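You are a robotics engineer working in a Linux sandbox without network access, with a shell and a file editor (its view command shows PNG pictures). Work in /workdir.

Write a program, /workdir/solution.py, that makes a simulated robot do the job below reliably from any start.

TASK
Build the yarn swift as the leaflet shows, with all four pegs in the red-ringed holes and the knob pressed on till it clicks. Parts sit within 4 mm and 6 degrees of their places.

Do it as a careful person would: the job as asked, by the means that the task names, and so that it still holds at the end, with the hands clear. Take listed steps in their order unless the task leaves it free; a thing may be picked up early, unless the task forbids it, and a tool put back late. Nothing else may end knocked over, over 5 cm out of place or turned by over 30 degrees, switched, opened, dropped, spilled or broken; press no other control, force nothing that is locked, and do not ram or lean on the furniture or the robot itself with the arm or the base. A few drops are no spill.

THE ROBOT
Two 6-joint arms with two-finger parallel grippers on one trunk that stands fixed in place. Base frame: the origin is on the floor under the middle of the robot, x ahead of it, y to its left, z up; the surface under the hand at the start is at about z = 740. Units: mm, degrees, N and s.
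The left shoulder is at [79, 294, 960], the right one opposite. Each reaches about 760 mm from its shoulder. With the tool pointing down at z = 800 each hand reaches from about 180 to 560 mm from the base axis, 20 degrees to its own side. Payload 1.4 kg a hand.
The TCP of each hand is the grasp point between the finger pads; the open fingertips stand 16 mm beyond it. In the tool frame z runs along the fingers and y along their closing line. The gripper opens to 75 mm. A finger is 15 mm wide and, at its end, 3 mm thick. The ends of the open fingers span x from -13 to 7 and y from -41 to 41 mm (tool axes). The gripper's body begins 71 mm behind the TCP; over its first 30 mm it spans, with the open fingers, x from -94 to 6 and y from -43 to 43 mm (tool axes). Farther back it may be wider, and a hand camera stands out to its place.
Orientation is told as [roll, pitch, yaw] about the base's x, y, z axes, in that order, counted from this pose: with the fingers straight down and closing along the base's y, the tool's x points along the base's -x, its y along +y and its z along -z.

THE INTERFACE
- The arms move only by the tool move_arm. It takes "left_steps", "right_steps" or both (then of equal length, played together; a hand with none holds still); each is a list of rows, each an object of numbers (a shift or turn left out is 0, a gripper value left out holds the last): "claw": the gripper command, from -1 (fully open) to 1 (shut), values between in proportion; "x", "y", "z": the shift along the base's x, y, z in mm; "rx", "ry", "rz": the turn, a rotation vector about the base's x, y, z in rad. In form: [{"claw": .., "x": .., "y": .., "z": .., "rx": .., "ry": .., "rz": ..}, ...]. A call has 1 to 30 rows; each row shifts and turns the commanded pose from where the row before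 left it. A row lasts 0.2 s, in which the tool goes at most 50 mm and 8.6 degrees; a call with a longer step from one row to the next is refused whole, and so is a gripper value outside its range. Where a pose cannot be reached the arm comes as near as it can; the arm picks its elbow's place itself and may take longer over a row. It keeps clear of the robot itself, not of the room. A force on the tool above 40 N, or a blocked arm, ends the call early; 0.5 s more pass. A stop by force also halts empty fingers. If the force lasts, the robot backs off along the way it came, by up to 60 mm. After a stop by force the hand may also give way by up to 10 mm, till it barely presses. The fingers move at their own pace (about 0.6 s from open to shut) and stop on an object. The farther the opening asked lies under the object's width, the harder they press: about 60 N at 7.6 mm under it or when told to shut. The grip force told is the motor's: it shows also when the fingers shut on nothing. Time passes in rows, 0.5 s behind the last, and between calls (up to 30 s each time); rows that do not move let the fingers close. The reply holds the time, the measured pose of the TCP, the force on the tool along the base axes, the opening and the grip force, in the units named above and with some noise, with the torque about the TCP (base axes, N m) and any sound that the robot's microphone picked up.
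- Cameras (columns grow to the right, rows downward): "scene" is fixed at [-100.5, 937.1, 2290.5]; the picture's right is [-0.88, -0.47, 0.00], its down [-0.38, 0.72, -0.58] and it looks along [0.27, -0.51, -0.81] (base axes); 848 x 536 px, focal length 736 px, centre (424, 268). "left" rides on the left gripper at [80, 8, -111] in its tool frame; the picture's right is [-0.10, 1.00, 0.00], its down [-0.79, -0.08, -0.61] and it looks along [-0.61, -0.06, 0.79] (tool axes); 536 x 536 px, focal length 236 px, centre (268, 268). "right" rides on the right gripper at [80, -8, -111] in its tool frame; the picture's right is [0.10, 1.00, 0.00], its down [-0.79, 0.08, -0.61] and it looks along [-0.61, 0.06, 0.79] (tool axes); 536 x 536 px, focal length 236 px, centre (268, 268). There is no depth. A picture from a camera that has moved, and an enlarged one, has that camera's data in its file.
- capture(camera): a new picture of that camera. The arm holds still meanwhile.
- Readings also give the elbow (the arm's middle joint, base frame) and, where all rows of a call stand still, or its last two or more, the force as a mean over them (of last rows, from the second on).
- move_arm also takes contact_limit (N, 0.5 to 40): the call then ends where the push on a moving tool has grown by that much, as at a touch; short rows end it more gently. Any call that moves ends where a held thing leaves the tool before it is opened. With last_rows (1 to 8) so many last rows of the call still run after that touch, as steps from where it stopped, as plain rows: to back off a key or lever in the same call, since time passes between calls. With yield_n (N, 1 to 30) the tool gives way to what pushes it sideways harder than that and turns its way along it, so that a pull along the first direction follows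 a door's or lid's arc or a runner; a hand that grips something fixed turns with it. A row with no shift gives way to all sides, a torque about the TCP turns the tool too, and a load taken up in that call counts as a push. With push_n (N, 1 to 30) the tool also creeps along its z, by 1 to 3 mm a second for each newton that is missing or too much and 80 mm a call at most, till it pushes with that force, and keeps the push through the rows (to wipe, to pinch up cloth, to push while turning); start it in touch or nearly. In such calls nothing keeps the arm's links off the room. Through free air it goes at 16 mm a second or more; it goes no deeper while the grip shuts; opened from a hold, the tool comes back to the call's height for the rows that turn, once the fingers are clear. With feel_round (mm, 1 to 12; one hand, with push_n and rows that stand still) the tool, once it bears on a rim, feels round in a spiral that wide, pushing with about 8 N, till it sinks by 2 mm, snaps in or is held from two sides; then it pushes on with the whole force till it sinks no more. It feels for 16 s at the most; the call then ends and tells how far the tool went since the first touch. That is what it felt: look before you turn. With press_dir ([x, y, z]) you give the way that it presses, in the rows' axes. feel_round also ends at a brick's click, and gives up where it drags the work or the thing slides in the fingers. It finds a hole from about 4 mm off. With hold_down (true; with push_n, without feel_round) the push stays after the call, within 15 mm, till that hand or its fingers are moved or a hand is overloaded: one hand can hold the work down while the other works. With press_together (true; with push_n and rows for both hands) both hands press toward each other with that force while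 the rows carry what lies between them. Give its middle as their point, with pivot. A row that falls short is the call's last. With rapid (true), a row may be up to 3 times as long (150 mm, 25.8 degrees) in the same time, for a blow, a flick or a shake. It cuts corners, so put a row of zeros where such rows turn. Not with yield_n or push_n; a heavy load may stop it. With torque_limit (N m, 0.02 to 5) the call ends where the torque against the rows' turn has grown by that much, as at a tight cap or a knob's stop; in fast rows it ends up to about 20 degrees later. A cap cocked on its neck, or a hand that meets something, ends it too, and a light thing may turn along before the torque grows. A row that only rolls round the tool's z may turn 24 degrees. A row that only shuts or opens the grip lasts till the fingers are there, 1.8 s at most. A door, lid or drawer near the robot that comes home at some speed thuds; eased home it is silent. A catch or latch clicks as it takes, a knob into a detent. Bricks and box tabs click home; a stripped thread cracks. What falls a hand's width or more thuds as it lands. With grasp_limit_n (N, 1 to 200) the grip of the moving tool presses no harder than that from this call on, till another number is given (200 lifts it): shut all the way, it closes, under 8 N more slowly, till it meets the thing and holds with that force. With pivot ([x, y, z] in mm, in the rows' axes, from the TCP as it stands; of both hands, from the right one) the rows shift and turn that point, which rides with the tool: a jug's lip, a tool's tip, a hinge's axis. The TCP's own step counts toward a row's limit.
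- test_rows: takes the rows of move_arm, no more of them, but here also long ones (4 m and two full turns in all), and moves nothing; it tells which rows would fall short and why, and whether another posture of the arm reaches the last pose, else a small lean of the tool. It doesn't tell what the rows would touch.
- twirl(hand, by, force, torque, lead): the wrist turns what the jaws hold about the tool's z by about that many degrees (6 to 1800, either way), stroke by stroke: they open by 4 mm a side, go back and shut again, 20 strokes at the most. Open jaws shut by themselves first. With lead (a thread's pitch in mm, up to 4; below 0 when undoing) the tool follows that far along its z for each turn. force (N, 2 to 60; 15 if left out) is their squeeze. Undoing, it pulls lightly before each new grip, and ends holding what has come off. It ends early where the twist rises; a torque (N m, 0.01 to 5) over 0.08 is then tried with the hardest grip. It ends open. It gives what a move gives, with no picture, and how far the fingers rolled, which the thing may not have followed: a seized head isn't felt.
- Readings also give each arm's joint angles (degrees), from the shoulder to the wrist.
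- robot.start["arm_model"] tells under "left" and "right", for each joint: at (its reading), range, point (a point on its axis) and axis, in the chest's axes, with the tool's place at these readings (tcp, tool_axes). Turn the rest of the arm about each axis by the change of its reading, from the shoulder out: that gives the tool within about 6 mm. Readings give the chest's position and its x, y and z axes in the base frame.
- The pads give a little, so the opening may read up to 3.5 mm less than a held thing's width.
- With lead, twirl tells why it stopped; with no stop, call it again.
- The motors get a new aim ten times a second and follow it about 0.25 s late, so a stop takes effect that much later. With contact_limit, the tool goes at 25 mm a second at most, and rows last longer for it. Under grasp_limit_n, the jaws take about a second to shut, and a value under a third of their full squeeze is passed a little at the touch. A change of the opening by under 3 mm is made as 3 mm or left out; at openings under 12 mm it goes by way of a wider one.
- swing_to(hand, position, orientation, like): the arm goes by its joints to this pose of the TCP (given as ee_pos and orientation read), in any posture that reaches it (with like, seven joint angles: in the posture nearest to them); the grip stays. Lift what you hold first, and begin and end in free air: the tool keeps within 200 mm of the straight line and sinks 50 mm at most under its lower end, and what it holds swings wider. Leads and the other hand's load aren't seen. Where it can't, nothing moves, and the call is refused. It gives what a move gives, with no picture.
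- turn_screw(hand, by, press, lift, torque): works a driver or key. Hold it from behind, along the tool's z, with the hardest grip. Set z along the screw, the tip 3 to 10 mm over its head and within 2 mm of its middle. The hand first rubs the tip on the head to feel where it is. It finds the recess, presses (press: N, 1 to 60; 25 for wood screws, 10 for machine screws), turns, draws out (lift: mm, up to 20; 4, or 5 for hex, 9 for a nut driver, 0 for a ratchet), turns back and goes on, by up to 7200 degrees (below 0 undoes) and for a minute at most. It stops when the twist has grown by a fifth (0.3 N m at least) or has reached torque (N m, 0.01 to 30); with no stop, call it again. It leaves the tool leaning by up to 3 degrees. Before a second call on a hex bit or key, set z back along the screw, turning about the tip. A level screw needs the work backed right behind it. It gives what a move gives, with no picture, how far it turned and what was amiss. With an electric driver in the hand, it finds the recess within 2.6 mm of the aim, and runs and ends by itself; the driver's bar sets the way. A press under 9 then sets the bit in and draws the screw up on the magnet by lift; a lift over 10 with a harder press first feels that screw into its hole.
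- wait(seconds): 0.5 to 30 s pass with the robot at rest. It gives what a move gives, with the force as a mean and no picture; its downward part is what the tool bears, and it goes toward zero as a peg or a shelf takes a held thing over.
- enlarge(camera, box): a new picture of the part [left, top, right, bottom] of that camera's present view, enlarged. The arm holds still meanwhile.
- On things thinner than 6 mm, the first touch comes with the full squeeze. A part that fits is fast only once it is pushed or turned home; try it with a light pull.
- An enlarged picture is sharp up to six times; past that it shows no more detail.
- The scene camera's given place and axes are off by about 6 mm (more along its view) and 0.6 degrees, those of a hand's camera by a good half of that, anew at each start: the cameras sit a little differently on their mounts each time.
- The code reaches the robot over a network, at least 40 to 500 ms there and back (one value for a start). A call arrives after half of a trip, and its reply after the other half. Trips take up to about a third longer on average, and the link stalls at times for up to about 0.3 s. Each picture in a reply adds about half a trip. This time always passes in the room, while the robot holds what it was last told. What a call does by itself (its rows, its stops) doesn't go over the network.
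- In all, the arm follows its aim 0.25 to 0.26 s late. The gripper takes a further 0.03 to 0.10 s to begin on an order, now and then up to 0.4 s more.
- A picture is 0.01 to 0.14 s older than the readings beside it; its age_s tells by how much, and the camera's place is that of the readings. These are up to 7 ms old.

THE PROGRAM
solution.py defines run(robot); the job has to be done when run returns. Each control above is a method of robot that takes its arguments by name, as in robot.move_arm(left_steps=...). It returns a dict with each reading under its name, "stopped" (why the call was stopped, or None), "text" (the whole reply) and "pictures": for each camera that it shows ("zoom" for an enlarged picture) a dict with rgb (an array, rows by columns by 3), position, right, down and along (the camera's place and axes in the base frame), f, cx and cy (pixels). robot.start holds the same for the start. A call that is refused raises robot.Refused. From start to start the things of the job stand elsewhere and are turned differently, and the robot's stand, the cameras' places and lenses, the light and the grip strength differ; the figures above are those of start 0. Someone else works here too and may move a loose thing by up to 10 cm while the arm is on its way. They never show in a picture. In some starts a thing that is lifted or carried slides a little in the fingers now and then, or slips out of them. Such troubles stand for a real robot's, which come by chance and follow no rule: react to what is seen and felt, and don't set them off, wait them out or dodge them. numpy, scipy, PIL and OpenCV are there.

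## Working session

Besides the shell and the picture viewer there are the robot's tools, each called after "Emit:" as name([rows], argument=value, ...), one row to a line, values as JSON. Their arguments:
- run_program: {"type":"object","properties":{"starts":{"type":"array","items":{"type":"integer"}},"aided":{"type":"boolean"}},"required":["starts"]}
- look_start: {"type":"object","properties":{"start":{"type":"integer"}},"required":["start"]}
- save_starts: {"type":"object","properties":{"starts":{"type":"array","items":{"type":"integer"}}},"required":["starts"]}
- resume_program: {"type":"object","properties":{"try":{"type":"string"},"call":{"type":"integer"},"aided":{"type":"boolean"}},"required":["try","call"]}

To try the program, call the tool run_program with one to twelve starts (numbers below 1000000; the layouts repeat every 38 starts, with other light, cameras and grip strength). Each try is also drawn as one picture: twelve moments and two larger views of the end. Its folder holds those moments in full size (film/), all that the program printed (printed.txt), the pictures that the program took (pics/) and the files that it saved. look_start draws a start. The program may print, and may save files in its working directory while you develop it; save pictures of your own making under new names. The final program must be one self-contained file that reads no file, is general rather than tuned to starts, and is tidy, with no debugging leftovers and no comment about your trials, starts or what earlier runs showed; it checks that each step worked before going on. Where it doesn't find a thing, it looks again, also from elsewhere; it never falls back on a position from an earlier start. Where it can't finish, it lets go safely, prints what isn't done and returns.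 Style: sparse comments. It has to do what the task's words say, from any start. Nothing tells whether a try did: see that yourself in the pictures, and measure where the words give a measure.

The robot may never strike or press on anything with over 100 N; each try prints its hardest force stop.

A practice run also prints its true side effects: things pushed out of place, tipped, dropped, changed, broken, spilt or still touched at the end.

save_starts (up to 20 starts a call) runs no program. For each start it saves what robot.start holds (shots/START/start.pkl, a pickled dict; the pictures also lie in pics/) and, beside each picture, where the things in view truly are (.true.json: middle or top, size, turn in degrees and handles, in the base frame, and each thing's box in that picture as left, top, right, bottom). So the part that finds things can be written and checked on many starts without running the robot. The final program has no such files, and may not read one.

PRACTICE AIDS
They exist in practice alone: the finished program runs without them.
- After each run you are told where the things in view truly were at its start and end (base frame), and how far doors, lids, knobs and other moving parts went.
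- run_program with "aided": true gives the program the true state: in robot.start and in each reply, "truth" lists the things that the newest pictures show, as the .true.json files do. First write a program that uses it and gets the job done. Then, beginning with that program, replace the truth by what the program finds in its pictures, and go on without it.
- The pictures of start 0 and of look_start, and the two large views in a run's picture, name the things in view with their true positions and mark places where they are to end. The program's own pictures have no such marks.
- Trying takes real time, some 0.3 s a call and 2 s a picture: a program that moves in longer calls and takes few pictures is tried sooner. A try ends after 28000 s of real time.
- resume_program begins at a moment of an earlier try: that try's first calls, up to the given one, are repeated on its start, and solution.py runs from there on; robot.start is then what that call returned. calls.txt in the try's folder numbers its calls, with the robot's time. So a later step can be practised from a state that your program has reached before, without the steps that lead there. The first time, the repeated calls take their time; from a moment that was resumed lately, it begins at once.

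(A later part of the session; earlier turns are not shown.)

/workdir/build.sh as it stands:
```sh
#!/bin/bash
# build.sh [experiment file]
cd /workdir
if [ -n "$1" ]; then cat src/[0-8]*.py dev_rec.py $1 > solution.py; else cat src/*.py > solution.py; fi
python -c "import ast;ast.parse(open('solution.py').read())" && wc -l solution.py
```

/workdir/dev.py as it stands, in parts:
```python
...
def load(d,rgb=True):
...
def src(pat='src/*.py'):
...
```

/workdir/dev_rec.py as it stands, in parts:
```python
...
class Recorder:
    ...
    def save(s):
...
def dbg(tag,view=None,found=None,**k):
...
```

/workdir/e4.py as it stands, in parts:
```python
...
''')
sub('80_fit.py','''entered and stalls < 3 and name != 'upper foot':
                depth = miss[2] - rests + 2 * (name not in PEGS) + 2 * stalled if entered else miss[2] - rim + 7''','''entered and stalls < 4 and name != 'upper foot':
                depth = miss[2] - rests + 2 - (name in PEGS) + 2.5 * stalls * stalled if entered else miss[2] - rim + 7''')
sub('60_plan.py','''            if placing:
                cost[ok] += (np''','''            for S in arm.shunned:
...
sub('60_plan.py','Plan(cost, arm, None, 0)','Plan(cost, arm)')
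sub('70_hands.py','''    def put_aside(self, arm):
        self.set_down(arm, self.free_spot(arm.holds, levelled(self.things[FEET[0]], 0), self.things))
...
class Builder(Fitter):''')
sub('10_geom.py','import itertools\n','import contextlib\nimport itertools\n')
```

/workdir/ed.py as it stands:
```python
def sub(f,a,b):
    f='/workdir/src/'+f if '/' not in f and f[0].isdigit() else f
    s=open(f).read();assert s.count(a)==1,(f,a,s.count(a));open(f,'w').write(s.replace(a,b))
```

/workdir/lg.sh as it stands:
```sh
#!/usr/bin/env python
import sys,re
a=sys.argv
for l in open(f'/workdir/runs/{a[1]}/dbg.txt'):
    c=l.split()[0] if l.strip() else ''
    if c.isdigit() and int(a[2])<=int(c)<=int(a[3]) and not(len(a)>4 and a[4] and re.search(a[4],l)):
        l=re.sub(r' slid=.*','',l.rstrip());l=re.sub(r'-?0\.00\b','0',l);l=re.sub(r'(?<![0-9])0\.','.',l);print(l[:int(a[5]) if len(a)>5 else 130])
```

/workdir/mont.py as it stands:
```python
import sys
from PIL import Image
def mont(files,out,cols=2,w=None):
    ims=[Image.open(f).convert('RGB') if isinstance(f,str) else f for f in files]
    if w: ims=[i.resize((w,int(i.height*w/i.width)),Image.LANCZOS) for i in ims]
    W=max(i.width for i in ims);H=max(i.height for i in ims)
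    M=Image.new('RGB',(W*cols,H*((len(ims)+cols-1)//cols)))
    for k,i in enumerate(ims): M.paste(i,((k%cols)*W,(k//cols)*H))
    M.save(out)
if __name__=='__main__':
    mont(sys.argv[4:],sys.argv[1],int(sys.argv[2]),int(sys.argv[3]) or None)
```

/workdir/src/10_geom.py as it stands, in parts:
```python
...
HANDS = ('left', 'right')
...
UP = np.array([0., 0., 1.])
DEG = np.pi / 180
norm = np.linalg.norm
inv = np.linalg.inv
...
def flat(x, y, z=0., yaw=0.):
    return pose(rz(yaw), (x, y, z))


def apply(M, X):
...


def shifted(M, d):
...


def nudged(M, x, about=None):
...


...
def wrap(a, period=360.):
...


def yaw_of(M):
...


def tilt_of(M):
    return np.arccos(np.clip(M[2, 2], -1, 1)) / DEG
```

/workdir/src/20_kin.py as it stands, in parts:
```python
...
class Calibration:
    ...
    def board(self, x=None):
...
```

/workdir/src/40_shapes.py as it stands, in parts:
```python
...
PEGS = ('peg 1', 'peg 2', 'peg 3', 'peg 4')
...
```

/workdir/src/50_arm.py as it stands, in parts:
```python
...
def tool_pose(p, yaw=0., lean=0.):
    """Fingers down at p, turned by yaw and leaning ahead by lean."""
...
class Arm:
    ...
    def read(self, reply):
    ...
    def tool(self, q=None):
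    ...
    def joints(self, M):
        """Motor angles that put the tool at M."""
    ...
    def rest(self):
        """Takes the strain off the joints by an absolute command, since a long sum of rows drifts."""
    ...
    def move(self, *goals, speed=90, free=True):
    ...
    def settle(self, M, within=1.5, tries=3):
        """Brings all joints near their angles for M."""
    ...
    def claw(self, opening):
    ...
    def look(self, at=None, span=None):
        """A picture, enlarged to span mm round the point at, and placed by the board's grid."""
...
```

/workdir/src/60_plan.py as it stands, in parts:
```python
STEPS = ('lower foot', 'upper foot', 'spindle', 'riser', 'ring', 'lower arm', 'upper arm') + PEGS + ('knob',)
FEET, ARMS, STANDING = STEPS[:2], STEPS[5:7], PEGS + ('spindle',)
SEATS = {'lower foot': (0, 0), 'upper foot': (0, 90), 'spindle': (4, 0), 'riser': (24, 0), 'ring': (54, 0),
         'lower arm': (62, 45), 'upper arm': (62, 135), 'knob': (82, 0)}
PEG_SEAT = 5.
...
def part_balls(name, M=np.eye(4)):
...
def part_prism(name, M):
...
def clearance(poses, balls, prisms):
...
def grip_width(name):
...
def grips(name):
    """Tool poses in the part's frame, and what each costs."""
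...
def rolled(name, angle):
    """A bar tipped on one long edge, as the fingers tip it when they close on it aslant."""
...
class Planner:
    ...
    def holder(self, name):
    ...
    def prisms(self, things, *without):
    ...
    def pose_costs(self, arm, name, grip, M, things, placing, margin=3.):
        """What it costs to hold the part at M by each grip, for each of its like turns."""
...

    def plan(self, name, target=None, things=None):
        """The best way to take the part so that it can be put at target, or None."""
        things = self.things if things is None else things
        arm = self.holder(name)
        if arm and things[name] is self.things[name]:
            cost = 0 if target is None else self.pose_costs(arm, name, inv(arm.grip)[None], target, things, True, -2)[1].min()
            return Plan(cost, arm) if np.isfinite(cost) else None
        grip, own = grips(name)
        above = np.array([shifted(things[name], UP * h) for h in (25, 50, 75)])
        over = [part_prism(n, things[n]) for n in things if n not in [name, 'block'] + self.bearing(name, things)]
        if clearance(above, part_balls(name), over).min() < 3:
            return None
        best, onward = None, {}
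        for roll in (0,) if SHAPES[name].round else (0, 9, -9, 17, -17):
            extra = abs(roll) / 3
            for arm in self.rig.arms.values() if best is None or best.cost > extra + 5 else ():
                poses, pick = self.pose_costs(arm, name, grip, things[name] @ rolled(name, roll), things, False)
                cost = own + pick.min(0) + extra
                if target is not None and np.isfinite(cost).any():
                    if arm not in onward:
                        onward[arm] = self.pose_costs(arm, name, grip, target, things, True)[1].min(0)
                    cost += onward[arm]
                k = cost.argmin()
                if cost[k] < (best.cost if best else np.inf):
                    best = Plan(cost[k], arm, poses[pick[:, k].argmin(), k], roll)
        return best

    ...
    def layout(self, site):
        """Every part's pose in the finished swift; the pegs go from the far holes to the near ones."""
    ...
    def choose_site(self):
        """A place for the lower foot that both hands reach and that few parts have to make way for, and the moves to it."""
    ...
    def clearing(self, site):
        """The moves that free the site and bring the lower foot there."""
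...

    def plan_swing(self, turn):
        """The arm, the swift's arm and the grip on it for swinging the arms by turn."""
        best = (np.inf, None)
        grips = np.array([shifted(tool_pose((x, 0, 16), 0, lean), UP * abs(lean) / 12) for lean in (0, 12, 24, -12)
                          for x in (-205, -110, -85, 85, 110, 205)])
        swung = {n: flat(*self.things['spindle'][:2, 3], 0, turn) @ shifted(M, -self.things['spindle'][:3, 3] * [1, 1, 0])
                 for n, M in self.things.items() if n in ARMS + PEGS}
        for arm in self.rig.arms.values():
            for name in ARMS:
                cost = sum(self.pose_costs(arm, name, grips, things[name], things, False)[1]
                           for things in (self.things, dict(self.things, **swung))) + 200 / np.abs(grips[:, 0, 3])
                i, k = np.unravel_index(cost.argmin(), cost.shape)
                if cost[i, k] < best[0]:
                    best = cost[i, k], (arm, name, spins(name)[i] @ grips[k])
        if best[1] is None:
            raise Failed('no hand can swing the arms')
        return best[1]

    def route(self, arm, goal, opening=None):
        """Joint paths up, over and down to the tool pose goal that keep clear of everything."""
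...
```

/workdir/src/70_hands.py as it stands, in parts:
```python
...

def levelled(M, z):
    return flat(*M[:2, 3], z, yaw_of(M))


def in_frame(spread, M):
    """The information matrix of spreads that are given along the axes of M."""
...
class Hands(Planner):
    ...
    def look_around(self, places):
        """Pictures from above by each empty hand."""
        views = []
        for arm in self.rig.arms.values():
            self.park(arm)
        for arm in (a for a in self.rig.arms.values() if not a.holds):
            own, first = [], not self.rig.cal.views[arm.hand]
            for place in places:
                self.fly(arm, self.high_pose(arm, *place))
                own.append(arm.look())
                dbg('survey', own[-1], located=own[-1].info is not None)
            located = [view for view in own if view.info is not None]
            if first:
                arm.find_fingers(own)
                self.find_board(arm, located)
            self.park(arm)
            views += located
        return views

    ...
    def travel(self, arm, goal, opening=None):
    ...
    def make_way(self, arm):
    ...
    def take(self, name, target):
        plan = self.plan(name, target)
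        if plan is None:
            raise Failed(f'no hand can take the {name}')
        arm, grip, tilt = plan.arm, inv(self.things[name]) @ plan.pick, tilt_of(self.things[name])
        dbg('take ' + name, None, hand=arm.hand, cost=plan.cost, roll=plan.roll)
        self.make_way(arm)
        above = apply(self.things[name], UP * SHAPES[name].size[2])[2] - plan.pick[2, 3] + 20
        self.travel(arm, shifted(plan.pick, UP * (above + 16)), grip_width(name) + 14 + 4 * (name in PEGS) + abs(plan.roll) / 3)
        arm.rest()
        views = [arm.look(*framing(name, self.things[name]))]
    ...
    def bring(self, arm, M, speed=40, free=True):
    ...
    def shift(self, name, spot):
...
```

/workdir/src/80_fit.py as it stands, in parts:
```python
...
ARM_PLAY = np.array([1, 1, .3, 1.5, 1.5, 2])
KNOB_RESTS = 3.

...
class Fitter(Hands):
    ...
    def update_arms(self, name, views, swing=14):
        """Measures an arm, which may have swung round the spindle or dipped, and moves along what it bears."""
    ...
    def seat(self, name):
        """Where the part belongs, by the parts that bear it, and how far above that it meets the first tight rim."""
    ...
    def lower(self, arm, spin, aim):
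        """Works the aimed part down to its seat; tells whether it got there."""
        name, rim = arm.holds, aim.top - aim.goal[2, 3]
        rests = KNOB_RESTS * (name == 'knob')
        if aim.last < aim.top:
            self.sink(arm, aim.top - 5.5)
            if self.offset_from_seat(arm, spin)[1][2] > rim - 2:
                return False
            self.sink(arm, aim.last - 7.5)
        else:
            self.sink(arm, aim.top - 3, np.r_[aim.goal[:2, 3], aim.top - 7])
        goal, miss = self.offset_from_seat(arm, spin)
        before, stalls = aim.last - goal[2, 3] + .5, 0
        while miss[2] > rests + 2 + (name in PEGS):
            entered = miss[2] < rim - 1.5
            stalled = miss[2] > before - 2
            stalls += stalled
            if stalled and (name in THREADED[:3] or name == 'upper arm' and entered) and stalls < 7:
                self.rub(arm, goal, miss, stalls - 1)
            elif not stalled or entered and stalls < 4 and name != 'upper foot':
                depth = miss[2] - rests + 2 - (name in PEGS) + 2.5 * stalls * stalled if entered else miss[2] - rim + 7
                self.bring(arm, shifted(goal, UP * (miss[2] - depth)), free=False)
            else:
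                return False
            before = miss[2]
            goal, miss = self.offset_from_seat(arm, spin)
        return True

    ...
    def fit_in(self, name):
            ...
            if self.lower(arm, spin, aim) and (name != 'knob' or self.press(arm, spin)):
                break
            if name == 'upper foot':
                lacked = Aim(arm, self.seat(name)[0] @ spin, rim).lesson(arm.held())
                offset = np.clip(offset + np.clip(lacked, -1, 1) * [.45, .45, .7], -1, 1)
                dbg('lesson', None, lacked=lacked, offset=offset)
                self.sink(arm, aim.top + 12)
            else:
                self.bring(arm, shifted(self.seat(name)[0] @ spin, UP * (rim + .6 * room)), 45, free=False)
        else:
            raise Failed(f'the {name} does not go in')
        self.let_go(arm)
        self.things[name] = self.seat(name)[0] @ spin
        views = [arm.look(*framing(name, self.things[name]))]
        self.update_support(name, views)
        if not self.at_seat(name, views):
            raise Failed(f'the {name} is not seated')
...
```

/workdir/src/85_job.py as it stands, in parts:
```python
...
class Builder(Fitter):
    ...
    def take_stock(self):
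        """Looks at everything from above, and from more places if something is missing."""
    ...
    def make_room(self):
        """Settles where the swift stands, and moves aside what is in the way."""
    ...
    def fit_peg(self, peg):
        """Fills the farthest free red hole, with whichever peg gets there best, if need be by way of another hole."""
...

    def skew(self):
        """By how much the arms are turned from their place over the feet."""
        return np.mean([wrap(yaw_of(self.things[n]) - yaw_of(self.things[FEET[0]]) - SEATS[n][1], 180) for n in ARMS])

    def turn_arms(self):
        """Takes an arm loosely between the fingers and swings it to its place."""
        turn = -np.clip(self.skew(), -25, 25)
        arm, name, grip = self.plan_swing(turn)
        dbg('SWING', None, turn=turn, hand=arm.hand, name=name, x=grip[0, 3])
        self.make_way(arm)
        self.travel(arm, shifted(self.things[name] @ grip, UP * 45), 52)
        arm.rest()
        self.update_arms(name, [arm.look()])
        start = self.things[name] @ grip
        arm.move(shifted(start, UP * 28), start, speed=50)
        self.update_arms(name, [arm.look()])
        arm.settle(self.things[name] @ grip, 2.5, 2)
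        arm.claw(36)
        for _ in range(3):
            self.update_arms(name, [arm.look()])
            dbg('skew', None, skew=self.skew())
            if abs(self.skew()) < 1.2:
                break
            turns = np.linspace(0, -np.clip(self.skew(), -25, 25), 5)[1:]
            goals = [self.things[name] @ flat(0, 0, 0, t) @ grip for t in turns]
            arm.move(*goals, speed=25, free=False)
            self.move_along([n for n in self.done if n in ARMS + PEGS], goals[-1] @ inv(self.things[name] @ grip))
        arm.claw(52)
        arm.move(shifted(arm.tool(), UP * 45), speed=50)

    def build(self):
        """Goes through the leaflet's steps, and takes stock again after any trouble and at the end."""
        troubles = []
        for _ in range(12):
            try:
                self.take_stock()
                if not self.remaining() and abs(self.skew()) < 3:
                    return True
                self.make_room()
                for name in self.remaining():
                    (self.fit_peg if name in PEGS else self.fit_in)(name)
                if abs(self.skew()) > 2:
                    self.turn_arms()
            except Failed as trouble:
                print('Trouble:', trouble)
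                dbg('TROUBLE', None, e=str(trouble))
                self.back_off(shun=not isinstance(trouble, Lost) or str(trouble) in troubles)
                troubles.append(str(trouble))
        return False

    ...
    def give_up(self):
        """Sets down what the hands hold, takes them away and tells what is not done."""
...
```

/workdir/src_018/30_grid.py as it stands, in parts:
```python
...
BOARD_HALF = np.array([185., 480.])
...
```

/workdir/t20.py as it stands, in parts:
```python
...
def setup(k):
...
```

View /workdir/pics/a.png

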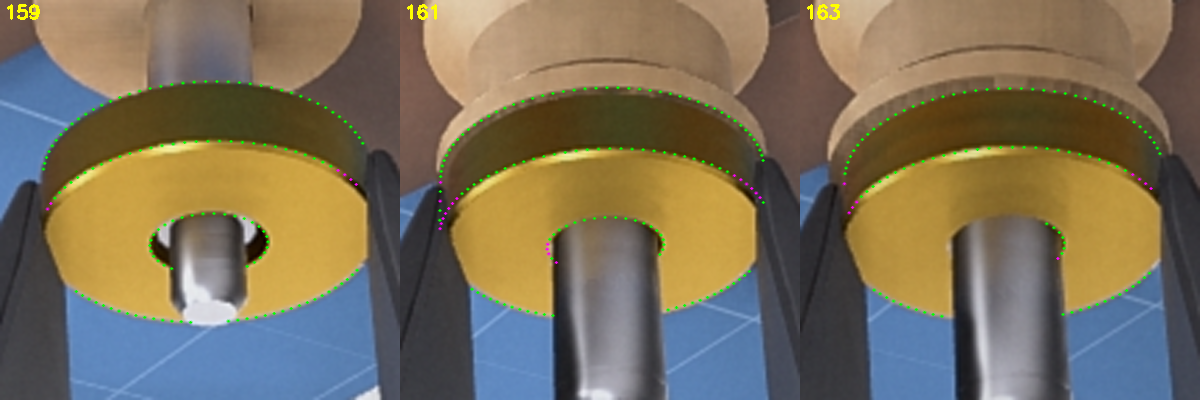

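```bash
cd /workdir && cat t21.py; cat > t78.py <<'E'
from dev import *
G={'dbg':lambda *a,**k:None};exec(src(),G)
for d in sorted(glob.glob('runs/01[5678]_*')+glob.glob('runs/02[1345]_*')):
    log,notes=pickle.load(open(d+'/rec.pkl','rb'))
    for i,n in enumerate(notes):
        if n['tag']=='TROUBLE' and 'not where' in n['k']['e'] and 'ring' not in n['k']['e']:
            name=n['k']['e'][4:-20];s=[m for m in notes[i:] if m['tag']=='STOCK']
            if s and name in s[0]['things'] and name in n['things']:
                a,b=n['things'][name],s[0]['things'][name];T=s[0]['things']
                room=G['clearance'](b[None],G['part_balls'](name),[G['part_prism'](k,M) for k,M in T.items() if k!=name and np.linalg.norm(M[:2,3]-b[:2,3])>5])[0]
                print(d[5:],name,a[:2,3].round(),(b-a)[:3,3].round(),round(G['wrap'](G['yaw_of'](b)-G['yaw_of'](a),180)),'room',round(room),len(n['state'][0]))
E
python t78.py
```

```text
from t20 import *
for k in map(int,sys.argv[1:]) if sys.argv[1:] else range(26):
    P,B=setup(k);t0=time.time();site,moves=P.choose_site();seats=P.layout(site);out=['%s %d'%((B@site)[:2,3].astype(int),yaw_of(site))]
    park={h:inv(B)@tool_pose((250,s*500,965),s*35) for h,s in zip(HANDS,(1,-1))}
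    def go(a,T,tag):
        r=P.route(a,T);a.q=r[2][-1];zs=a.tool(np.concatenate(r))[:,2,3];return int(zs.max())
    for h,a in P.rig.arms.items(): a.q=a.joints(park[h])
    def carry(n,M):
        p=P.plan(n,M)
        if not p: out.append('NOPLAN '+n);P.things[n]=M;return
        p.grip=inv(P.things[n]@rolled(n,p.roll))@p.pick
        if p.roll: out.append('roll%d'%p.roll)
        a=p.arm;a.opening=grip_width(n)+14
        try:
            go(a,shifted(p.pick,UP*50),'');a.q=a.joints(shifted(p.pick,UP*25));a.holds,a.grip=n,inv(p.grip);a.opening-=14
            poses,c=P.pose_costs(a,n,p.grip[None],M,P.things,True,-2);T=poses[c[:,0].argmin(),0]
            top=max(94-M[2,3],0) if n in('riser','ring')+ARMS else 25
            z=go(a,shifted(T,UP*(top+30)),'');out.append(f'{a.hand[0]}{p.cost:.0f}')
            a.holds=None;P.things[n]=M;a.q=a.joints(shifted(T,UP*60));a.opening+=14;go(a,park[a.hand],'')
        except Failed as e: out.append(f'{n}:{e}');a.holds=None;P.things[n]=M;a.q=a.joints(park[a.hand])
    for n,M in moves: out.append(n+'>');carry(n,M)
    out.append('|')
    for n in STEPS:
        if n!='lower foot': carry(n,seats[n])
        P.done.append(n)
    a,n,g=P.plan_swing(6);out.append('sw %s %d'%(a.hand[0],g[0,3]))
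    print(k,'%.0fs'%(time.time()-t0),' '.join(out),flush=True)
015_start7 riser [103. 389.] [32. 53.  0.] 0 room 60 3
015_start9 upper foot [-70. -88.] [-0.  0.  0.] 0 room 28 2
015_start9 upper foot [-70. -88.] [-0.  0.  0.] 0 room 28 2
015_start9 upper foot [-70. -88.] [-0. -0.  0.] 0 room 28 2
015_start9 upper foot [-70. -88.] [0. 0. 0.] 0 room 28 2
015_start9 upper foot [-70. -88.] [ 0. -0.  0.] 0 room 28 2
015_start9 upper foot [-70. -88.] [0. 0. 0.] 0 room 28 2
015_start9 upper foot [-70. -88.] [-0.  0.  0.] 0 room 28 2
015_start9 upper foot [-70. -88.] [-0.  0.  0.] 0 room 28 2
015_start9 upper foot [-70. -88.] [ 0. -0.  0.] 0 room 28 2
015_start9 upper foot [-70. -88.] [-0.  0.  0.] 0 room 28 2
016_start2 upper foot [112.  99.] [ -1. -91.   0.] 0 room 23 1
018_start14 upper foot [-55. 310.] [  8. -91.   0.] 0 room 32 1
018_start20 knob [140.  66.] [-33.  52.   0.] 0 room 60 0
021_start57 lower foot [90. -4.] [-85. -27.  -0.] 5 room 39 0
023_start50 knob [ 54. 456.] [-72. -43.   0.] 0 room 60 11
024_start52 lower foot [99. 19.] [-13.  71.  -0.] 0 room 21 0
024_start55 riser [ 62. 288.] [-85.   6.   0.] 0 room 60 3
024_start60 upper foot [118. 193.] [-55.  47.  -0.] -2 room 26 1
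024_start63 lower arm [17. 41.] [0. 1. 0.] 0 room 27 7
```

```bash
cd /workdir && cat t20.py | head -30; ./lg.sh 024_start63 255 273 'rest|trim' 125
```

```text
from dev import *
exec(src('src/[1-6]*.py'))
L=pickle.load(open('layouts.pkl','rb'))
class R: pass
def setup(k):
    r=R();r.start=pickle.load(open(f'shots/{k}/start.pkl','rb'));B,things=L[k];rig=Rig(r,B);P=Planner(rig);P.things=dict(things);return P,B
if __name__=='__main__':
  for k in map(int,sys.argv[1:]) if sys.argv[1:] else range(26):
    P,B=setup(k);t=time.time();site=P.choose_site();S=B@site
    seats=P.layout(site);th=dict(P.things);mv=P.in_the_way(site,th);out=[]
    for n in mv: del th[n]
    for n in STEPS:
        if n in th:
            p=P.plan(n,seats[n],th);out.append('%s%.1f/%d'%(p.arm.hand[0],p.cost,round(np.arcsin(p.grip[0,2])/DEG)) if p else 'NONE')
        else: out.append('-')
        th[n]=seats[n]
    print(k,'%.0fs'%(time.time()-t),S[:2,3].astype(int),int(yaw_of(S)),'stay'*(site is P.things['lower foot']),mv,' '.join(out),flush=True)
255 shut opening=12.40
256 gripped v256 sup .66/128 moved=[.04 -.06 -.04 .09 .01 0] grip=[-1.75 -.03 69.92]
259 TRIAL peg 1
261 held peg 1 v261 sup .79/155 moved=[-.41 .17 .04 -.07 -.02 0]
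261 arms lower arm v261 sup .79/476 moved=[.07 -.09 -.18 .78 .99 .01] z=61.91 tilt=1.14
263 held peg 1 v263 sup .79/155 moved=[-.01 -.02 .06 -.02 .05 0]
263 arms lower arm v263 sup .77/425 moved=[.16 -.26 .12 -.06 -.10 -.09] z=62.03 tilt=1.03
263 hover error=[.48 .69 0] height=4.91 tilt=.15
263 aligned parts=[.83 .16 0]
265 held peg 1 v265 sup .75/141 moved=[-.06 -.01 -.02 -.01 0 0]
265 arms lower arm v265 sup .76/382 moved=[-.08 -.05 .06 1.06 -1.71 .04] z=62.09 tilt=2.09
265 DEPTH peg 1 rim=13.00 miss=[-1.14 -1.39 11.86 .35 -.60 -.01] own=[-.76 1.63]
267 held peg 1 v267 sup .74/142 moved=[.01 -.05 .02 .04 -.02 0]
267 arms lower arm v267 sup .79/378 moved=[-.67 -.20 -.04 1.63 -1.75 -.27] z=62.05 tilt=4.44
267 DEPTH peg 1 rim=13.00 miss=[-1.39 -1.58 11.14 -.09 .17 .38] own=[-.84 1.93]
269 held peg 1 v269 sup .73/105 moved=[-.19 .03 .03 0 -.10 0]
269 arms lower arm v269 sup .75/345 moved=[-1.86 -.45 -.01 1.16 -2.31 .44] z=62.04 tilt=6.89
269 DEPTH peg 1 rim=13.00 miss=[-.36 .46 4.24 -.06 .19 -.37] own=[.57 .12]
271 held peg 1 v271 sup .75/141 moved=[.27 -.04 .04 .01 .17 0]
271 arms lower arm v271 sup .81/350 moved=[-1.24 -.54 0 .59 -1.32 .30] z=62.04 tilt=8.28
271 DEPTH peg 1 rim=13.00 miss=[-.87 .04 4.27 -.25 .38 -.23] own=[.42 .77]
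273 held peg 1 v273 sup .73/102 moved=[-.24 .04 .04 -.01 -.12 0]
273 arms lower arm v273 sup .43/322 moved=[4.05 2.67 -.01 1.27 -1.50 .73] z=62.03 tilt=10.26
273 TROUBLE e=the lower arm is not where it was
```

```bash
cd /workdir && cat > t79.py <<'E'
from dev import *
rows=[]
for d in sorted(glob.glob('runs/018_*')+glob.glob('runs/02[1345]_*')):
    log,notes=pickle.load(open(d+'/rec.pkl','rb'));seq=[]
    for i,n in enumerate(notes):
        if n['tag'].startswith('TRIAL') or n['tag'].startswith('built'):
            if seq: rows.append((d[5:],n['call'],n['tag'][:5],seq))
            seq=[]
        if n['tag'].startswith('DEPTH peg'):
            a=[m for m in notes[:i] if m['tag'].startswith('arms')][-1];M=a['M']
            p=n['things'][n['tag'][6:]][:3,3];s=np.sign((p-M[:3,3])@M[:3,0])
            seq.append((round(n['k']['miss'][2],1),round(62-(M[2,3]+s*155*M[2,0]),1),round(np.hypot(*n['k']['miss'][:2]),1)))
print(len(rows),np.bincount([len(r[3]) for r in rows]))
dips=np.array([max(s[1] for s in r[3]) for r in rows]);print(np.percentile(dips,[10,50,75,90,95,99]))
for r,dp in zip(rows,dips):
    if dp>6.5 or r[2]!='built': print(r[0],r[1],r[2],' '.join('%g/%g/%g'%s for s in r[3]))
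E
python t79.py | cut -c1-170
```

```text
160 [  0  31 114  11   3   1]
[-0.2   0.1   0.8   1.81  2.4   8.96]
018_start20 371 TRIAL 3.9/-0.1/0.4 3.3/-0.1/0.4 3.5/-0.1/0.7 3.3/-0.1/0.7
018_start20 390 TRIAL 8.9/-0.1/0.7 3.9/-0.1/0.2 3.7/-0.2/0.2 4/-0.1/0.8 3.9/-0.1/0.7
023_start45 302 built 11.8/8.1/0.5 -0.1/1.1/0.6
023_start45 331 built 11.6/7.1/0.5 -0.1/0.5/0.7
024_start63 298 TRIAL 11.9/4.5/1.8 11.1/10.7/2.1 4.2/17.8/0.6 4.3/21.7/0.9
024_start63 312 built 11.8/4/1.5 11.4/8.2/1.8 -0.5/9.2/0.7
024_start63 367 built 12.2/8.8/0.5 0.6/2.9/0.2
```

```bash
cd /workdir && python - <<'E'
from ed import sub
sub('80_fit.py',"""            stalls += stalled
            if stalled and""","""            stalls += stalled
            if name in PEGS and goal[2, 3] < SEATS[ARMS[0]][0] + PEG_SEAT - ARM_DIP:
                return False
            if stalled and""")
sub('80_fit.py',"""KNOB_RESTS = 3.""","""ARM_DIP = 10.  # an arm gives way by so much at a red hole before the swift begins to tip
KNOB_RESTS = 3.""")
sub('80_fit.py',"""                self.bring(arm, shifted(self.seat(name)[0] @ spin, UP * (rim + .6 * room)), 45, free=False)""","""                goal = self.seat(name)[0] @ spin
                self.bring(arm, shifted(goal, UP * (aim.top + .6 * room - goal[2, 3])), 45, free=False)""")
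sub('60_plan.py',"""    def plan(self, name, target=None, things=None):""","""    def plan(self, name, target=None, things=None, margin=3.):""")
sub('60_plan.py',"""things[name] @ rolled(name, roll), things, False)""","""things[name] @ rolled(name, roll), things, False, margin)""")
sub('60_plan.py',"""onward[arm] = self.pose_costs(arm, name, grip, target, things, True)[1].min(0)""","""onward[arm] = self.pose_costs(arm, name, grip, target, things, True, margin)[1].min(0)""")
sub('70_hands.py',"""        plan = self.plan(name, target)
        if plan is None:""","""        plan = self.plan(name, target) or self.plan(name, target, margin=0)
        if plan is None:""")
E
cat > t80.py <<'E'
# offline planner with one part moved by chance, before the start or just before its pick
from t20 import *
def perturb(P,name,rnd,B):
    for _ in range(300):
        a=rnd.uniform(0,2*np.pi);M=shifted(P.things[name],np.r_[np.cos(a),np.sin(a),0]*rnd.uniform(55,100))
        if (np.abs(M[:2,3])<BOARD_HALF-10).all() and clearance(M[None],part_balls(name),[part_prism(n,X) for n,X in P.things.items() if n!=name])[0]>20 and apply(B@M,part_balls(name)[:,:3])[:,0].min()>200:
            P.things[name]=levelled(M);return (B@M)[:2,3].round()
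levelled=lambda M:flat(*M[:2,3],0,yaw_of(M))
for seed in range(int(sys.argv[1]),int(sys.argv[2])):
    rnd=np.random.default_rng(seed);k=seed%26;P,B=setup(k);t0=time.time();out=[]
    victim=rnd.choice(['lower foot','upper foot','riser','ring','lower arm','upper arm','knob'])
    park={h:inv(B)@tool_pose((250,s*500,965),s*35) for h,s in zip(HANDS,(1,-1))}
    def go(a,T): r=P.route(a,T);a.q=r[2][-1]
    for h,a in P.rig.arms.items(): a.q=a.joints(park[h])
    class Moved(Exception): pass
    def carry(n,M):
        global victim
        if n==victim:
            victim=None;out.append('%s~%s'%(n,perturb(P,n,rnd,B)));raise Moved
        p=P.plan(n,M)
        if not p: p=P.plan(n,M,margin=0);out.append('TIGHT')
        if not p: out.append('NOPLAN '+n);P.things[n]=M;return
        p.grip=inv(P.things[n]@rolled(n,p.roll))@p.pick
        a=p.arm;a.opening=grip_width(n)+14
        try:
            go(a,shifted(p.pick,UP*50));a.q=a.joints(shifted(p.pick,UP*25));a.holds,a.grip=n,inv(p.grip);a.opening-=14
            poses,c=P.pose_costs(a,n,p.grip[None],M,P.things,True,-2);T=poses[c[:,0].argmin(),0]
            top=max(94-M[2,3],0) if n in('riser','ring')+ARMS else 25
            go(a,shifted(T,UP*(top+30)));out.append(f'{a.hand[0]}{p.cost:.0f}')
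            a.holds=None;P.things[n]=M;a.q=a.joints(shifted(T,UP*60));a.opening+=14;go(a,park[a.hand])
        except Failed as e: out.append(f'FAIL {n}:{e}');a.holds=None;P.things[n]=M;a.q=a.joints(park[a.hand])
    site=None
    for _ in range(3):
        try:
            site,moves=(site,P.clearing(site)) if P.done else P.choose_site()
            for n,M in moves: out.append(n+'>');carry(n,M)
            P.done=P.done or ['lower foot'];seats=P.layout(site)
            for n in STEPS:
                if n not in P.done: carry(n,seats[n]);P.done.append(n)
            break
        except Moved: pass
        except Failed as e: out.append('FAIL '+str(e));break
    print(seed,k,'%.0fs'%(time.time()-t0),' '.join(out),flush=True)
E
(OMP_NUM_THREADS=1 timeout 560 python t80.py 0 26 > /tmp/a.txt 2>&1 & OMP_NUM_THREADS=1 timeout 560 python t80.py 26 52 > /tmp/b.txt 2>&1; wait); cat /tmp/a.txt /tmp/b.txt | wc -l; grep -h -E "FAIL|NOPLAN|TIGHT|Error" /tmp/a.txt /tmp/b.txt | cut -c1-220
```

```text
41
2 2 24s knob> l0 lower foot> r1 l3 r0 l4 l4 r1 upper arm~[ 222. -192.] TIGHT NOPLAN upper arm r2 r2 r0 r0 l2
10 10 23s lower foot> r0 l4 r0 l4 l5 l1 upper arm~[ 208. -189.] TIGHT NOPLAN upper arm r2 r2 r0 r0 l2
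33 7 26s upper arm> r1 lower foot> r0 l4 r0 l5 l4 l2 r1 r2 r0 r0 r0 knob~[323.  37.] TIGHT NOPLAN knob
```

```bash
cd /workdir && python - <<'E'
from ed import sub
sub('60_plan.py','''    def plan_swing(self, turn):''','''    def swung(self, turn):
        """Where things would be with the swift's arms swung by turn."""
        change, axis = np.r_[0, 0, 0, UP * turn * DEG], self.things['spindle'][:3, 3]
        return dict(self.things, **{n: nudged(self.things[n], change, axis) for n in self.done if n in ARMS + PEGS})

    def uncovering(self, name):
        """By how much to swing the swift's arms so that a hand can take the part and fit it."""
        for turn in (0, 20, -20, 35, -35, 50, -50, 70, -70) if ARMS[0] in self.done else ():
            things = self.swung(turn)
            seat = levelled(things[ARMS[0]], SEATS[name][0]) @ flat(0, 0, 0, 90)
            if self.plan(name, seat, things):
                return turn
        return 0

    def plan_swing(self, turn):''')
sub('60_plan.py','''        swung = {n: flat(*self.things['spindle'][:2, 3], 0, turn) @ shifted(M, -self.things['spindle'][:3, 3] * [1, 1, 0])
                 for n, M in self.things.items() if n in ARMS + PEGS}
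        for arm in self.rig.arms.values():
            for name in ARMS:
                cost = sum(self.pose_costs(arm, name, grips, things[name], things, False)[1]
                           for things in (self.things, dict(self.things, **swung))) + 200 / np.abs(grips[:, 0, 3])
''','''        for arm in self.rig.arms.values():
            for name in (n for n in ARMS if n in self.done):
                cost = sum(self.pose_costs(arm, name, grips, things[name], things, False)[1]
                           for things in (self.things, self.swung(turn))) + 200 / np.abs(grips[:, 0, 3])
''')
sub('70_hands.py','''def levelled(M, z):
    return flat(*M[:2, 3], z, yaw_of(M))


''','')
sub('10_geom.py','''def tilt_of(M):''','''def levelled(M, z):
    return flat(*M[:2, 3], z, yaw_of(M))


def tilt_of(M):''')
E
sed -i 's/^levelled=lambda.*//; s/levelled(M);/levelled(M,0);/' t80.py
python - <<'E'
s=open('/workdir/t80.py').read()
s=s.replace("""        p=P.plan(n,M)
""","""        if n in('knob','upper arm') and 'lower arm' in P.done and M[2,3]>10:
            t=P.uncovering(n)
            if t:
                out.append('SWING%d'%t)
                for k in range(int(np.ceil(abs(t)/25))):
                    s=t/np.ceil(abs(t)/25);P.plan_swing(s);P.things=P.swung(s)
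                M=levelled(P.things['lower arm'],SEATS[n][0])@flat(0,0,0,90)
        p=P.plan(n,M)
""")
open('/workdir/t80.py','w').write(s)
E
for s in 2 10; do python t80.py $s $((s+1)) & done; wait; python t80.py 33 34
```

```text
10 10 33s lower foot> r0 l4 r0 l4 l5 l1 upper arm~[ 208. -189.] SWING-20 r7 r2 r2 r0 r0 l2
2 2 34s knob> l0 lower foot> r1 l3 r0 l4 l4 r1 upper arm~[ 222. -192.] SWING-20 r4 r2 r2 r0 r0 l2
33 7 39s upper arm> r1 lower foot> r0 l4 r0 l5 l4 l2 r1 r2 r0 r0 r0 knob~[323.  37.] SWING-20 r3
```

```bash
cd /workdir && python - <<'E'
from ed import sub
import re
s=open('src/85_job.py').read()
a=s.index('    def skew(self):');b=s.index('    def build(self):')
s=s[:a]+'''    def skew(self):
        """By how much the arms are turned from their place over the feet."""
        return np.mean([wrap(yaw_of(self.things[n]) - yaw_of(self.things[FEET[0]]) - SEATS[n][1], 180)
                        for n in ARMS if n in self.done])

    def turn_arms(self, skew):
        for _ in range(4):
            if abs(skew - self.skew()) > 2:
                self.swing(self.skew() + np.clip(skew - self.skew(), -25, 25))

    def swing(self, skew):
        """Takes an arm loosely between the fingers and swings it round the spindle."""
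        arm, name, grip = self.plan_swing(skew - self.skew())
        dbg('SWING', None, turn=skew - self.skew(), hand=arm.hand, name=name, x=grip[0, 3])
        self.make_way(arm)
        self.travel(arm, shifted(self.things[name] @ grip, UP * 45), 52)
        arm.rest()
        self.update_arms(name, [arm.look()])
        start = self.things[name] @ grip
        arm.move(shifted(start, UP * 28), start, speed=50)
        self.update_arms(name, [arm.look()])
        arm.settle(self.things[name] @ grip, 2.5, 2)
        arm.claw(36)
        for _ in range(3):
            self.update_arms(name, [arm.look()])
            turn = skew - self.skew()
            dbg('skew', None, skew=self.skew())
            if abs(turn) < 1.2:
                break
            arm.move(*[self.swung(turn * s)[name] @ grip for s in (.25, .5, .75, 1)], speed=25, free=False)
            self.things = self.swung(turn)
        arm.claw(52)
        arm.move(shifted(arm.tool(), UP * 45), speed=50)

    def fit_part(self, name):
        if name in PEGS:
            self.fit_peg(name)
            return
        if ARMS[0] in self.done and not self.holder(name):
            self.turn_arms(self.skew() + self.uncovering(name))
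        self.fit_in(name)

'''+s[b:]
s=s.replace('''                    (self.fit_peg if name in PEGS else self.fit_in)(name)
                if abs(self.skew()) > 2:
                    self.turn_arms()
''','''                    self.fit_part(name)
                self.turn_arms(0)
''')
open('src/85_job.py','w').write(s)
sub('60_plan.py',"for turn in (0, 20, -20, 35, -35, 50, -50, 70, -70) if ARMS[0] in self.done else ():","for turn in (0, 20, -20, 35, -35, 50, -50):")
sub('60_plan.py','''        for arm in self.rig.arms.values():
            for name in (n for n in ARMS if n in self.done):''','''        for arm in (a for a in self.rig.arms.values() if not a.holds):
            for name in (n for n in ARMS if n in self.done):''')
E
cat > ex10.py <<'E'


def run(robot):
    robot = Recorder(robot)
    job = robot.job = Builder(robot)
    try:
        job.take_stock()
        job.make_room()
        B = job.rig.cal.board()
        seats = job.layout(job.site)
        if (B @ job.things['upper arm'])[0, 3] < 256:
            victim = 'upper arm'
            M = job.things[victim]
            spot = levelled(shifted(M, apply(inv(B), (224, -190, 746)) - M[:3, 3]), 0)
        else:
            victim = 'knob'
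            spots = [levelled(seats[n] @ flat(s * 140, 0), 0) for n in ARMS for s in (1, -1)]
            spots = [M for M in spots if job.plan('knob', M) and clearance(M[None], part_balls('knob'), job.prisms(job.things, 'knob'))[0] > 20]
            spot = min(spots, key=lambda M: M[0, 3])
        print('victim', victim, (B @ spot)[:3, 3])
        job.shift(victim, spot)
        way = job.in_the_way
        job.in_the_way = lambda site, things: [n for n in way(site, things) if n != victim]
        if job.build():
            print('The swift is built.')
        else:
            job.give_up()
    except Exception:
        print(traceback.format_exc()[-900:])
    finally:
        print('calls', len(robot.log), 'time', robot.log[-1][2].get('time'), 'cpu %.0f' % time.process_time())
        robot.save()
E
./build.sh ex10.py
```

```text
2194 solution.py
```

Emit:
run_program(starts=[10,7,2,76])

```text
start 10: the program ran to its end; ended at 1160 s after 572 calls; force stops 0; side effects: none; picture: runs/025_start10/film.png
truly, at the start (base frame, mm): lower swift foot middle [339.0, 12.0, 758.0], turned 80.0 degrees; upper swift foot middle [326.0, 290.0, 758.0], turned -90.0 degrees; swift spindle middle [401.0, -330.0, 795.0], turned -90.0 degrees; swift riser middle [497.0, 402.0, 761.0], turned 57.0 degrees; bearing ring middle [535.0, 46.0, 750.0], turned 129.0 degrees; lower swift arm middle [251.0, 218.0, 755.0], turned -90.0 degrees; upper swift arm middle [251.0, -258.0, 755.0], turned -90.0 degrees; swift peg middle [401.0, -230.0, 805.0], turned -90.0 degrees; swift peg middle [401.0, -280.0, 805.0], turned -90.0 degrees; swift peg middle [401.0, -380.0, 805.0], turned -90.0 degrees; swift peg middle [401.0, -430.0, 805.0], turned -90.0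 degrees; swift knob middle [478.0, 215.0, 757.0], turned -108.0 degrees; peg block middle [401.0, -330.0, 756.0], turned -90.0 degrees; blue project board middle [381.0, -20.0, 743.0], turned -90.0 degrees
truly, at the end (base frame, mm): lower swift foot middle [402.0, -39.0, 758.0], turned 110.0 degrees; upper swift foot middle [403.0, -39.0, 758.0], turned -160.0 degrees; swift spindle middle [395.0, -40.0, 814.0], turned -65.0 degrees; swift riser middle [497.0, 402.0, 761.0], turned 57.0 degrees; lower swift arm middle [251.0, 218.0, 755.0], turned -90.0 degrees; upper swift arm middle [225.0, -191.0, 765.0], turned -91.0 degrees; swift peg middle [401.0, -230.0, 805.0], turned -90.0 degrees; swift peg middle [401.0, -280.0, 805.0], turned -90.0 degrees; swift peg middle [401.0, -380.0, 805.0], turned -90.0 degrees; swift peg middle [401.0, -430.0, 805.0], turned -90.0 degrees; swift knob middle [478.0, 215.0, 757.0], turned -108.0 degrees; peg block middle [401.0, -330.0, 756.0], turned -90.0 degrees
victim upper arm [ 224.07359546 -189.99777814  750.33053243]
Trouble: the spindle has slipped out
Trouble: cannot find the spindle
Trouble: cannot find the spindle
Trouble: cannot find the spindle
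Trouble: cannot find the spindle
Trouble: cannot find the spindle
Trouble: cannot find the spindle
Trouble: cannot find the spindle
Trouble: cannot find the spindle
Trouble: cannot find the spindle
Trouble: cannot find the spindle
Trouble: cannot find the spindle
Not done: spindle, riser, ring, lower arm, upper arm, peg 1, peg 2, peg 3, peg 4, knob
calls 573 time 1159.7 cpu 206

start 7: the program ran to its end; ended at 149 s after 75 calls; force stops 0; side effects: sw knob on the floor; picture: runs/025_start7/film.png
truly, at the start (base frame, mm): lower swift foot middle [322.0, -169.0, 758.0], turned -100.0 degrees; upper swift foot middle [443.0, 253.0, 758.0], turned -96.0 degrees; swift spindle middle [501.0, -330.0, 795.0], turned -90.0 degrees; swift riser middle [584.0, 369.0, 761.0], turned 116.0 degrees; bearing ring middle [548.0, 116.0, 750.0], turned 149.0 degrees; lower swift arm middle [351.0, 218.0, 755.0], turned -90.0 degrees; upper swift arm middle [421.0, -177.0, 755.0], turned -86.0 degrees; swift peg middle [501.0, -230.0, 805.0], turned -90.0 degrees; swift peg middle [501.0, -280.0, 805.0], turned -90.0 degrees; swift peg middle [501.0, -380.0, 805.0], turned -90.0 degrees; swift peg middle [501.0, -430.0, 805.0], turned -90.0 degrees; swift knob middle [410.0, 77.0, 757.0], turned 0.0 degrees; peg block middle [501.0, -330.0, 756.0], turned -90.0 degrees; blue project board middle [481.0, -20.0, 743.0], turned -90.0 degrees
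truly, at the end (base frame, mm): lower swift foot middle [384.0, -79.0, 758.0], turned 155.0 degrees; upper swift foot middle [443.0, 253.0, 758.0], turned -96.0 degrees; swift spindle middle [501.0, -330.0, 795.0], turned -90.0 degrees; swift riser middle [584.0, 369.0, 761.0], turned 116.0 degrees; bearing ring middle [548.0, 116.0, 750.0], turned 149.0 degrees; lower swift arm middle [351.0, 218.0, 755.0], turned -90.0 degrees; upper swift arm middle [370.0, -419.0, 755.0], turned -101.0 degrees; swift peg middle [501.0, -230.0, 805.0], turned -90.0 degrees; swift peg middle [501.0, -280.0, 805.0], turned -90.0 degrees; swift peg middle [501.0, -380.0, 805.0], turned -90.0 degrees; swift peg middle [501.0, -430.0, 805.0], turned -90.0 degrees; swift knob middle [256.0, -250.0, 11.0], turned -24.0 degrees; blue project board middle [481.0, -20.0, 743.0], turned -90.0 degrees; peg block middle [501.0, -330.0, 756.0], turned -90.0 degrees
victim knob [ 251.70581569 -127.50580578  750.98858819]
Traceback (most recent call last):
  File "solution.py", line 2183, in run
    job.shift(victim, spot)
    ~~~~~~~~~^^^^^^^^^^^^^^
  File "solution.py", line 1593, in shift
    self.set_down(self.holding(name, spot), spot)
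    ~~~~~~~~~~~~~^^^^^^^^^^^^^^^^^^^^^^^^^^^^^^^^
  File "solution.py", line 1590, in set_down
    self.update_loose(name, [arm.look(*framing(name, self.things[name]))])
    ~~~~~~~~~~~~~~~~~^^^^^^^^^^^^^^^^^^^^^^^^^^^^^^^^^^^^^^^^^^^^^^^^^^^^^
  File "solution.py", line 1474, in update_loose
    raise Lost(name)
<run_path>.Lost: the knob is not where it was

calls 76 time None cpu 59

start 2: the program ran to its end; ended at 160 s after 67 calls; force stops 0; side effects: sw high is still touched; picture: runs/025_start2/film.png
truly, at the start (base frame, mm): lower swift foot middle [430.0, -147.0, 758.0], turned -167.0 degrees; upper swift foot middle [491.0, 58.0, 758.0], turned 89.0 degrees; swift spindle middle [398.0, -351.0, 795.0], turned -90.0 degrees; swift riser middle [477.0, 259.0, 761.0], turned 90.0 degrees; bearing ring middle [481.0, 402.0, 750.0], turned -178.0 degrees; lower swift arm middle [249.0, 197.0, 755.0], turned -90.0 degrees; upper swift arm middle [249.0, -279.0, 755.0], turned -90.0 degrees; swift peg middle [399.0, -251.0, 805.0], turned -90.0 degrees; swift peg middle [399.0, -301.0, 805.0], turned -90.0 degrees; swift peg middle [398.0, -401.0, 805.0], turned -90.0 degrees; swift peg middle [398.0, -451.0, 805.0], turned -90.0 degrees; swift knob middle [341.0, -65.0, 757.0], turned -141.0 degrees; peg block middle [398.0, -351.0, 756.0], turned -90.0 degrees; blue project board middle [379.0, -41.0, 743.0], turned -90.0 degrees
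truly, at the end (base frame, mm): lower swift foot middle [397.0, -60.0, 758.0], turned -65.0 degrees; upper swift foot middle [491.0, 58.0, 758.0], turned 89.0 degrees; swift spindle middle [398.0, -351.0, 795.0], turned -90.0 degrees; swift riser middle [477.0, 259.0, 761.0], turned 90.0 degrees; bearing ring middle [481.0, 402.0, 750.0], turned -178.0 degrees; lower swift arm middle [249.0, 197.0, 755.0], turned -90.0 degrees; upper swift arm middle [248.0, -278.0, 784.0], turned -90.0 degrees; swift peg middle [399.0, -251.0, 805.0], turned -90.0 degrees; swift peg middle [399.0, -301.0, 805.0], turned -90.0 degrees; swift peg middle [398.0, -401.0, 805.0], turned -90.0 degrees; swift peg middle [398.0, -451.0, 805.0], turned -90.0 degrees; swift knob middle [327.0, 260.0, 757.0], turned -81.0 degrees; peg block middle [398.0, -351.0, 756.0], turned -90.0 degrees; blue project board middle [379.0, -41.0, 743.0], turned -90.0 degrees
victim upper arm [ 224.02652625 -190.00481487  748.7287142 ]
Traceback (most recent call last):
  File "solution.py", line 2183, in run
    job.shift(victim, spot)
    ~~~~~~~~~^^^^^^^^^^^^^^
  File "solution.py", line 1593, in shift
    self.set_down(self.holding(name, spot), spot)
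    ~~~~~~~~~~~~~^^^^^^^^^^^^^^^^^^^^^^^^^^^^^^^^
  File "solution.py", line 1582, in set_down
    self.carry(arm, shifted(goal, UP * 22))
    ~~~~~~~~~~^^^^^^^^^^^^^^^^^^^^^^^^^^^^^
  File "solution.py", line 1566, in carry
    self.travel(arm, M @ inv(arm.grip))
    ~~~~~~~~~~~^^^^^^^^^^^^^^^^^^^^^^^^
  File "solution.py", line 1429, in travel
    up, over, down = self.route(arm, goal, opening)
                     ~~~~~~~~~~^^^^^^^^^^^^^^^^^^^^
  File "solution.py", line 1345, in route
    raise Failed(f'no clear way for the {arm.hand} arm')
<run_path>.Failed: no clear way for the right arm

calls 68 time 159.8 cpu 62

start 76: the program ran to its end; ended at 137 s after 59 calls; force stops 0; side effects: none; picture: runs/025_start76/film.png
truly, at the start (base frame, mm): lower swift foot middle [579.0, 205.0, 758.0], turned -80.0 degrees; upper swift foot middle [419.0, 321.0, 758.0], turned 93.0 degrees; swift spindle middle [501.0, -280.0, 795.0], turned -90.0 degrees; swift riser middle [500.0, 428.0, 761.0], turned -109.0 degrees; bearing ring middle [293.0, 317.0, 749.0], turned 81.0 degrees; lower swift arm middle [351.0, 268.0, 755.0], turned -90.0 degrees; upper swift arm middle [414.0, -361.0, 755.0], turned 84.0 degrees; swift peg middle [501.0, -180.0, 805.0], turned -90.0 degrees; swift peg middle [501.0, -230.0, 805.0], turned -90.0 degrees; swift peg middle [501.0, -330.0, 805.0], turned -90.0 degrees; swift peg middle [501.0, -380.0, 805.0], turned -90.0 degrees; swift knob middle [494.0, 233.0, 757.0], turned -174.0 degrees; blue project board middle [481.0, 30.0, 743.0], turned -90.0 degrees; peg block middle [501.0, -280.0, 756.0], turned -90.0 degrees
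truly, at the end (base frame, mm): lower swift foot middle [399.0, -43.0, 758.0], turned -30.0 degrees; upper swift foot middle [419.0, 321.0, 758.0], turned 93.0 degrees; swift spindle middle [501.0, -280.0, 795.0], turned -90.0 degrees; swift riser middle [500.0, 428.0, 761.0], turned -109.0 degrees; bearing ring middle [293.0, 317.0, 749.0], turned 81.0 degrees; lower swift arm middle [351.0, 268.0, 755.0], turned -90.0 degrees; upper swift arm middle [414.0, -361.0, 755.0], turned 84.0 degrees; swift peg middle [501.0, -180.0, 805.0], turned -90.0 degrees; swift peg middle [501.0, -230.0, 805.0], turned -90.0 degrees; swift peg middle [501.0, -330.0, 805.0], turned -90.0 degrees; swift peg middle [501.0, -380.0, 805.0], turned -90.0 degrees; blue project board middle [481.0, 30.0, 743.0], turned -90.0 degrees; peg block middle [501.0, -280.0, 756.0], turned -90.0 degrees
victim knob [263.8887066  -77.72535472 746.60399369]
Traceback (most recent call last):
  File "solution.py", line 2183, in run
    job.shift(victim, spot)
    ~~~~~~~~~^^^^^^^^^^^^^^
  File "solution.py", line 1593, in shift
    self.set_down(self.holding(name, spot), spot)
    ~~~~~~~~~~~~~^^^^^^^^^^^^^^^^^^^^^^^^^^^^^^^^
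  File "solution.py", line 1590, in set_down
    self.update_loose(name, [arm.look(*framing(name, self.things[name]))])
    ~~~~~~~~~~~~~~~~~^^^^^^^^^^^^^^^^^^^^^^^^^^^^^^^^^^^^^^^^^^^^^^^^^^^^^
  File "solution.py", line 1474, in update_loose
    raise Lost(name)
<run_path>.Lost: the knob is not where it was

calls 60 time None cpu 58
```

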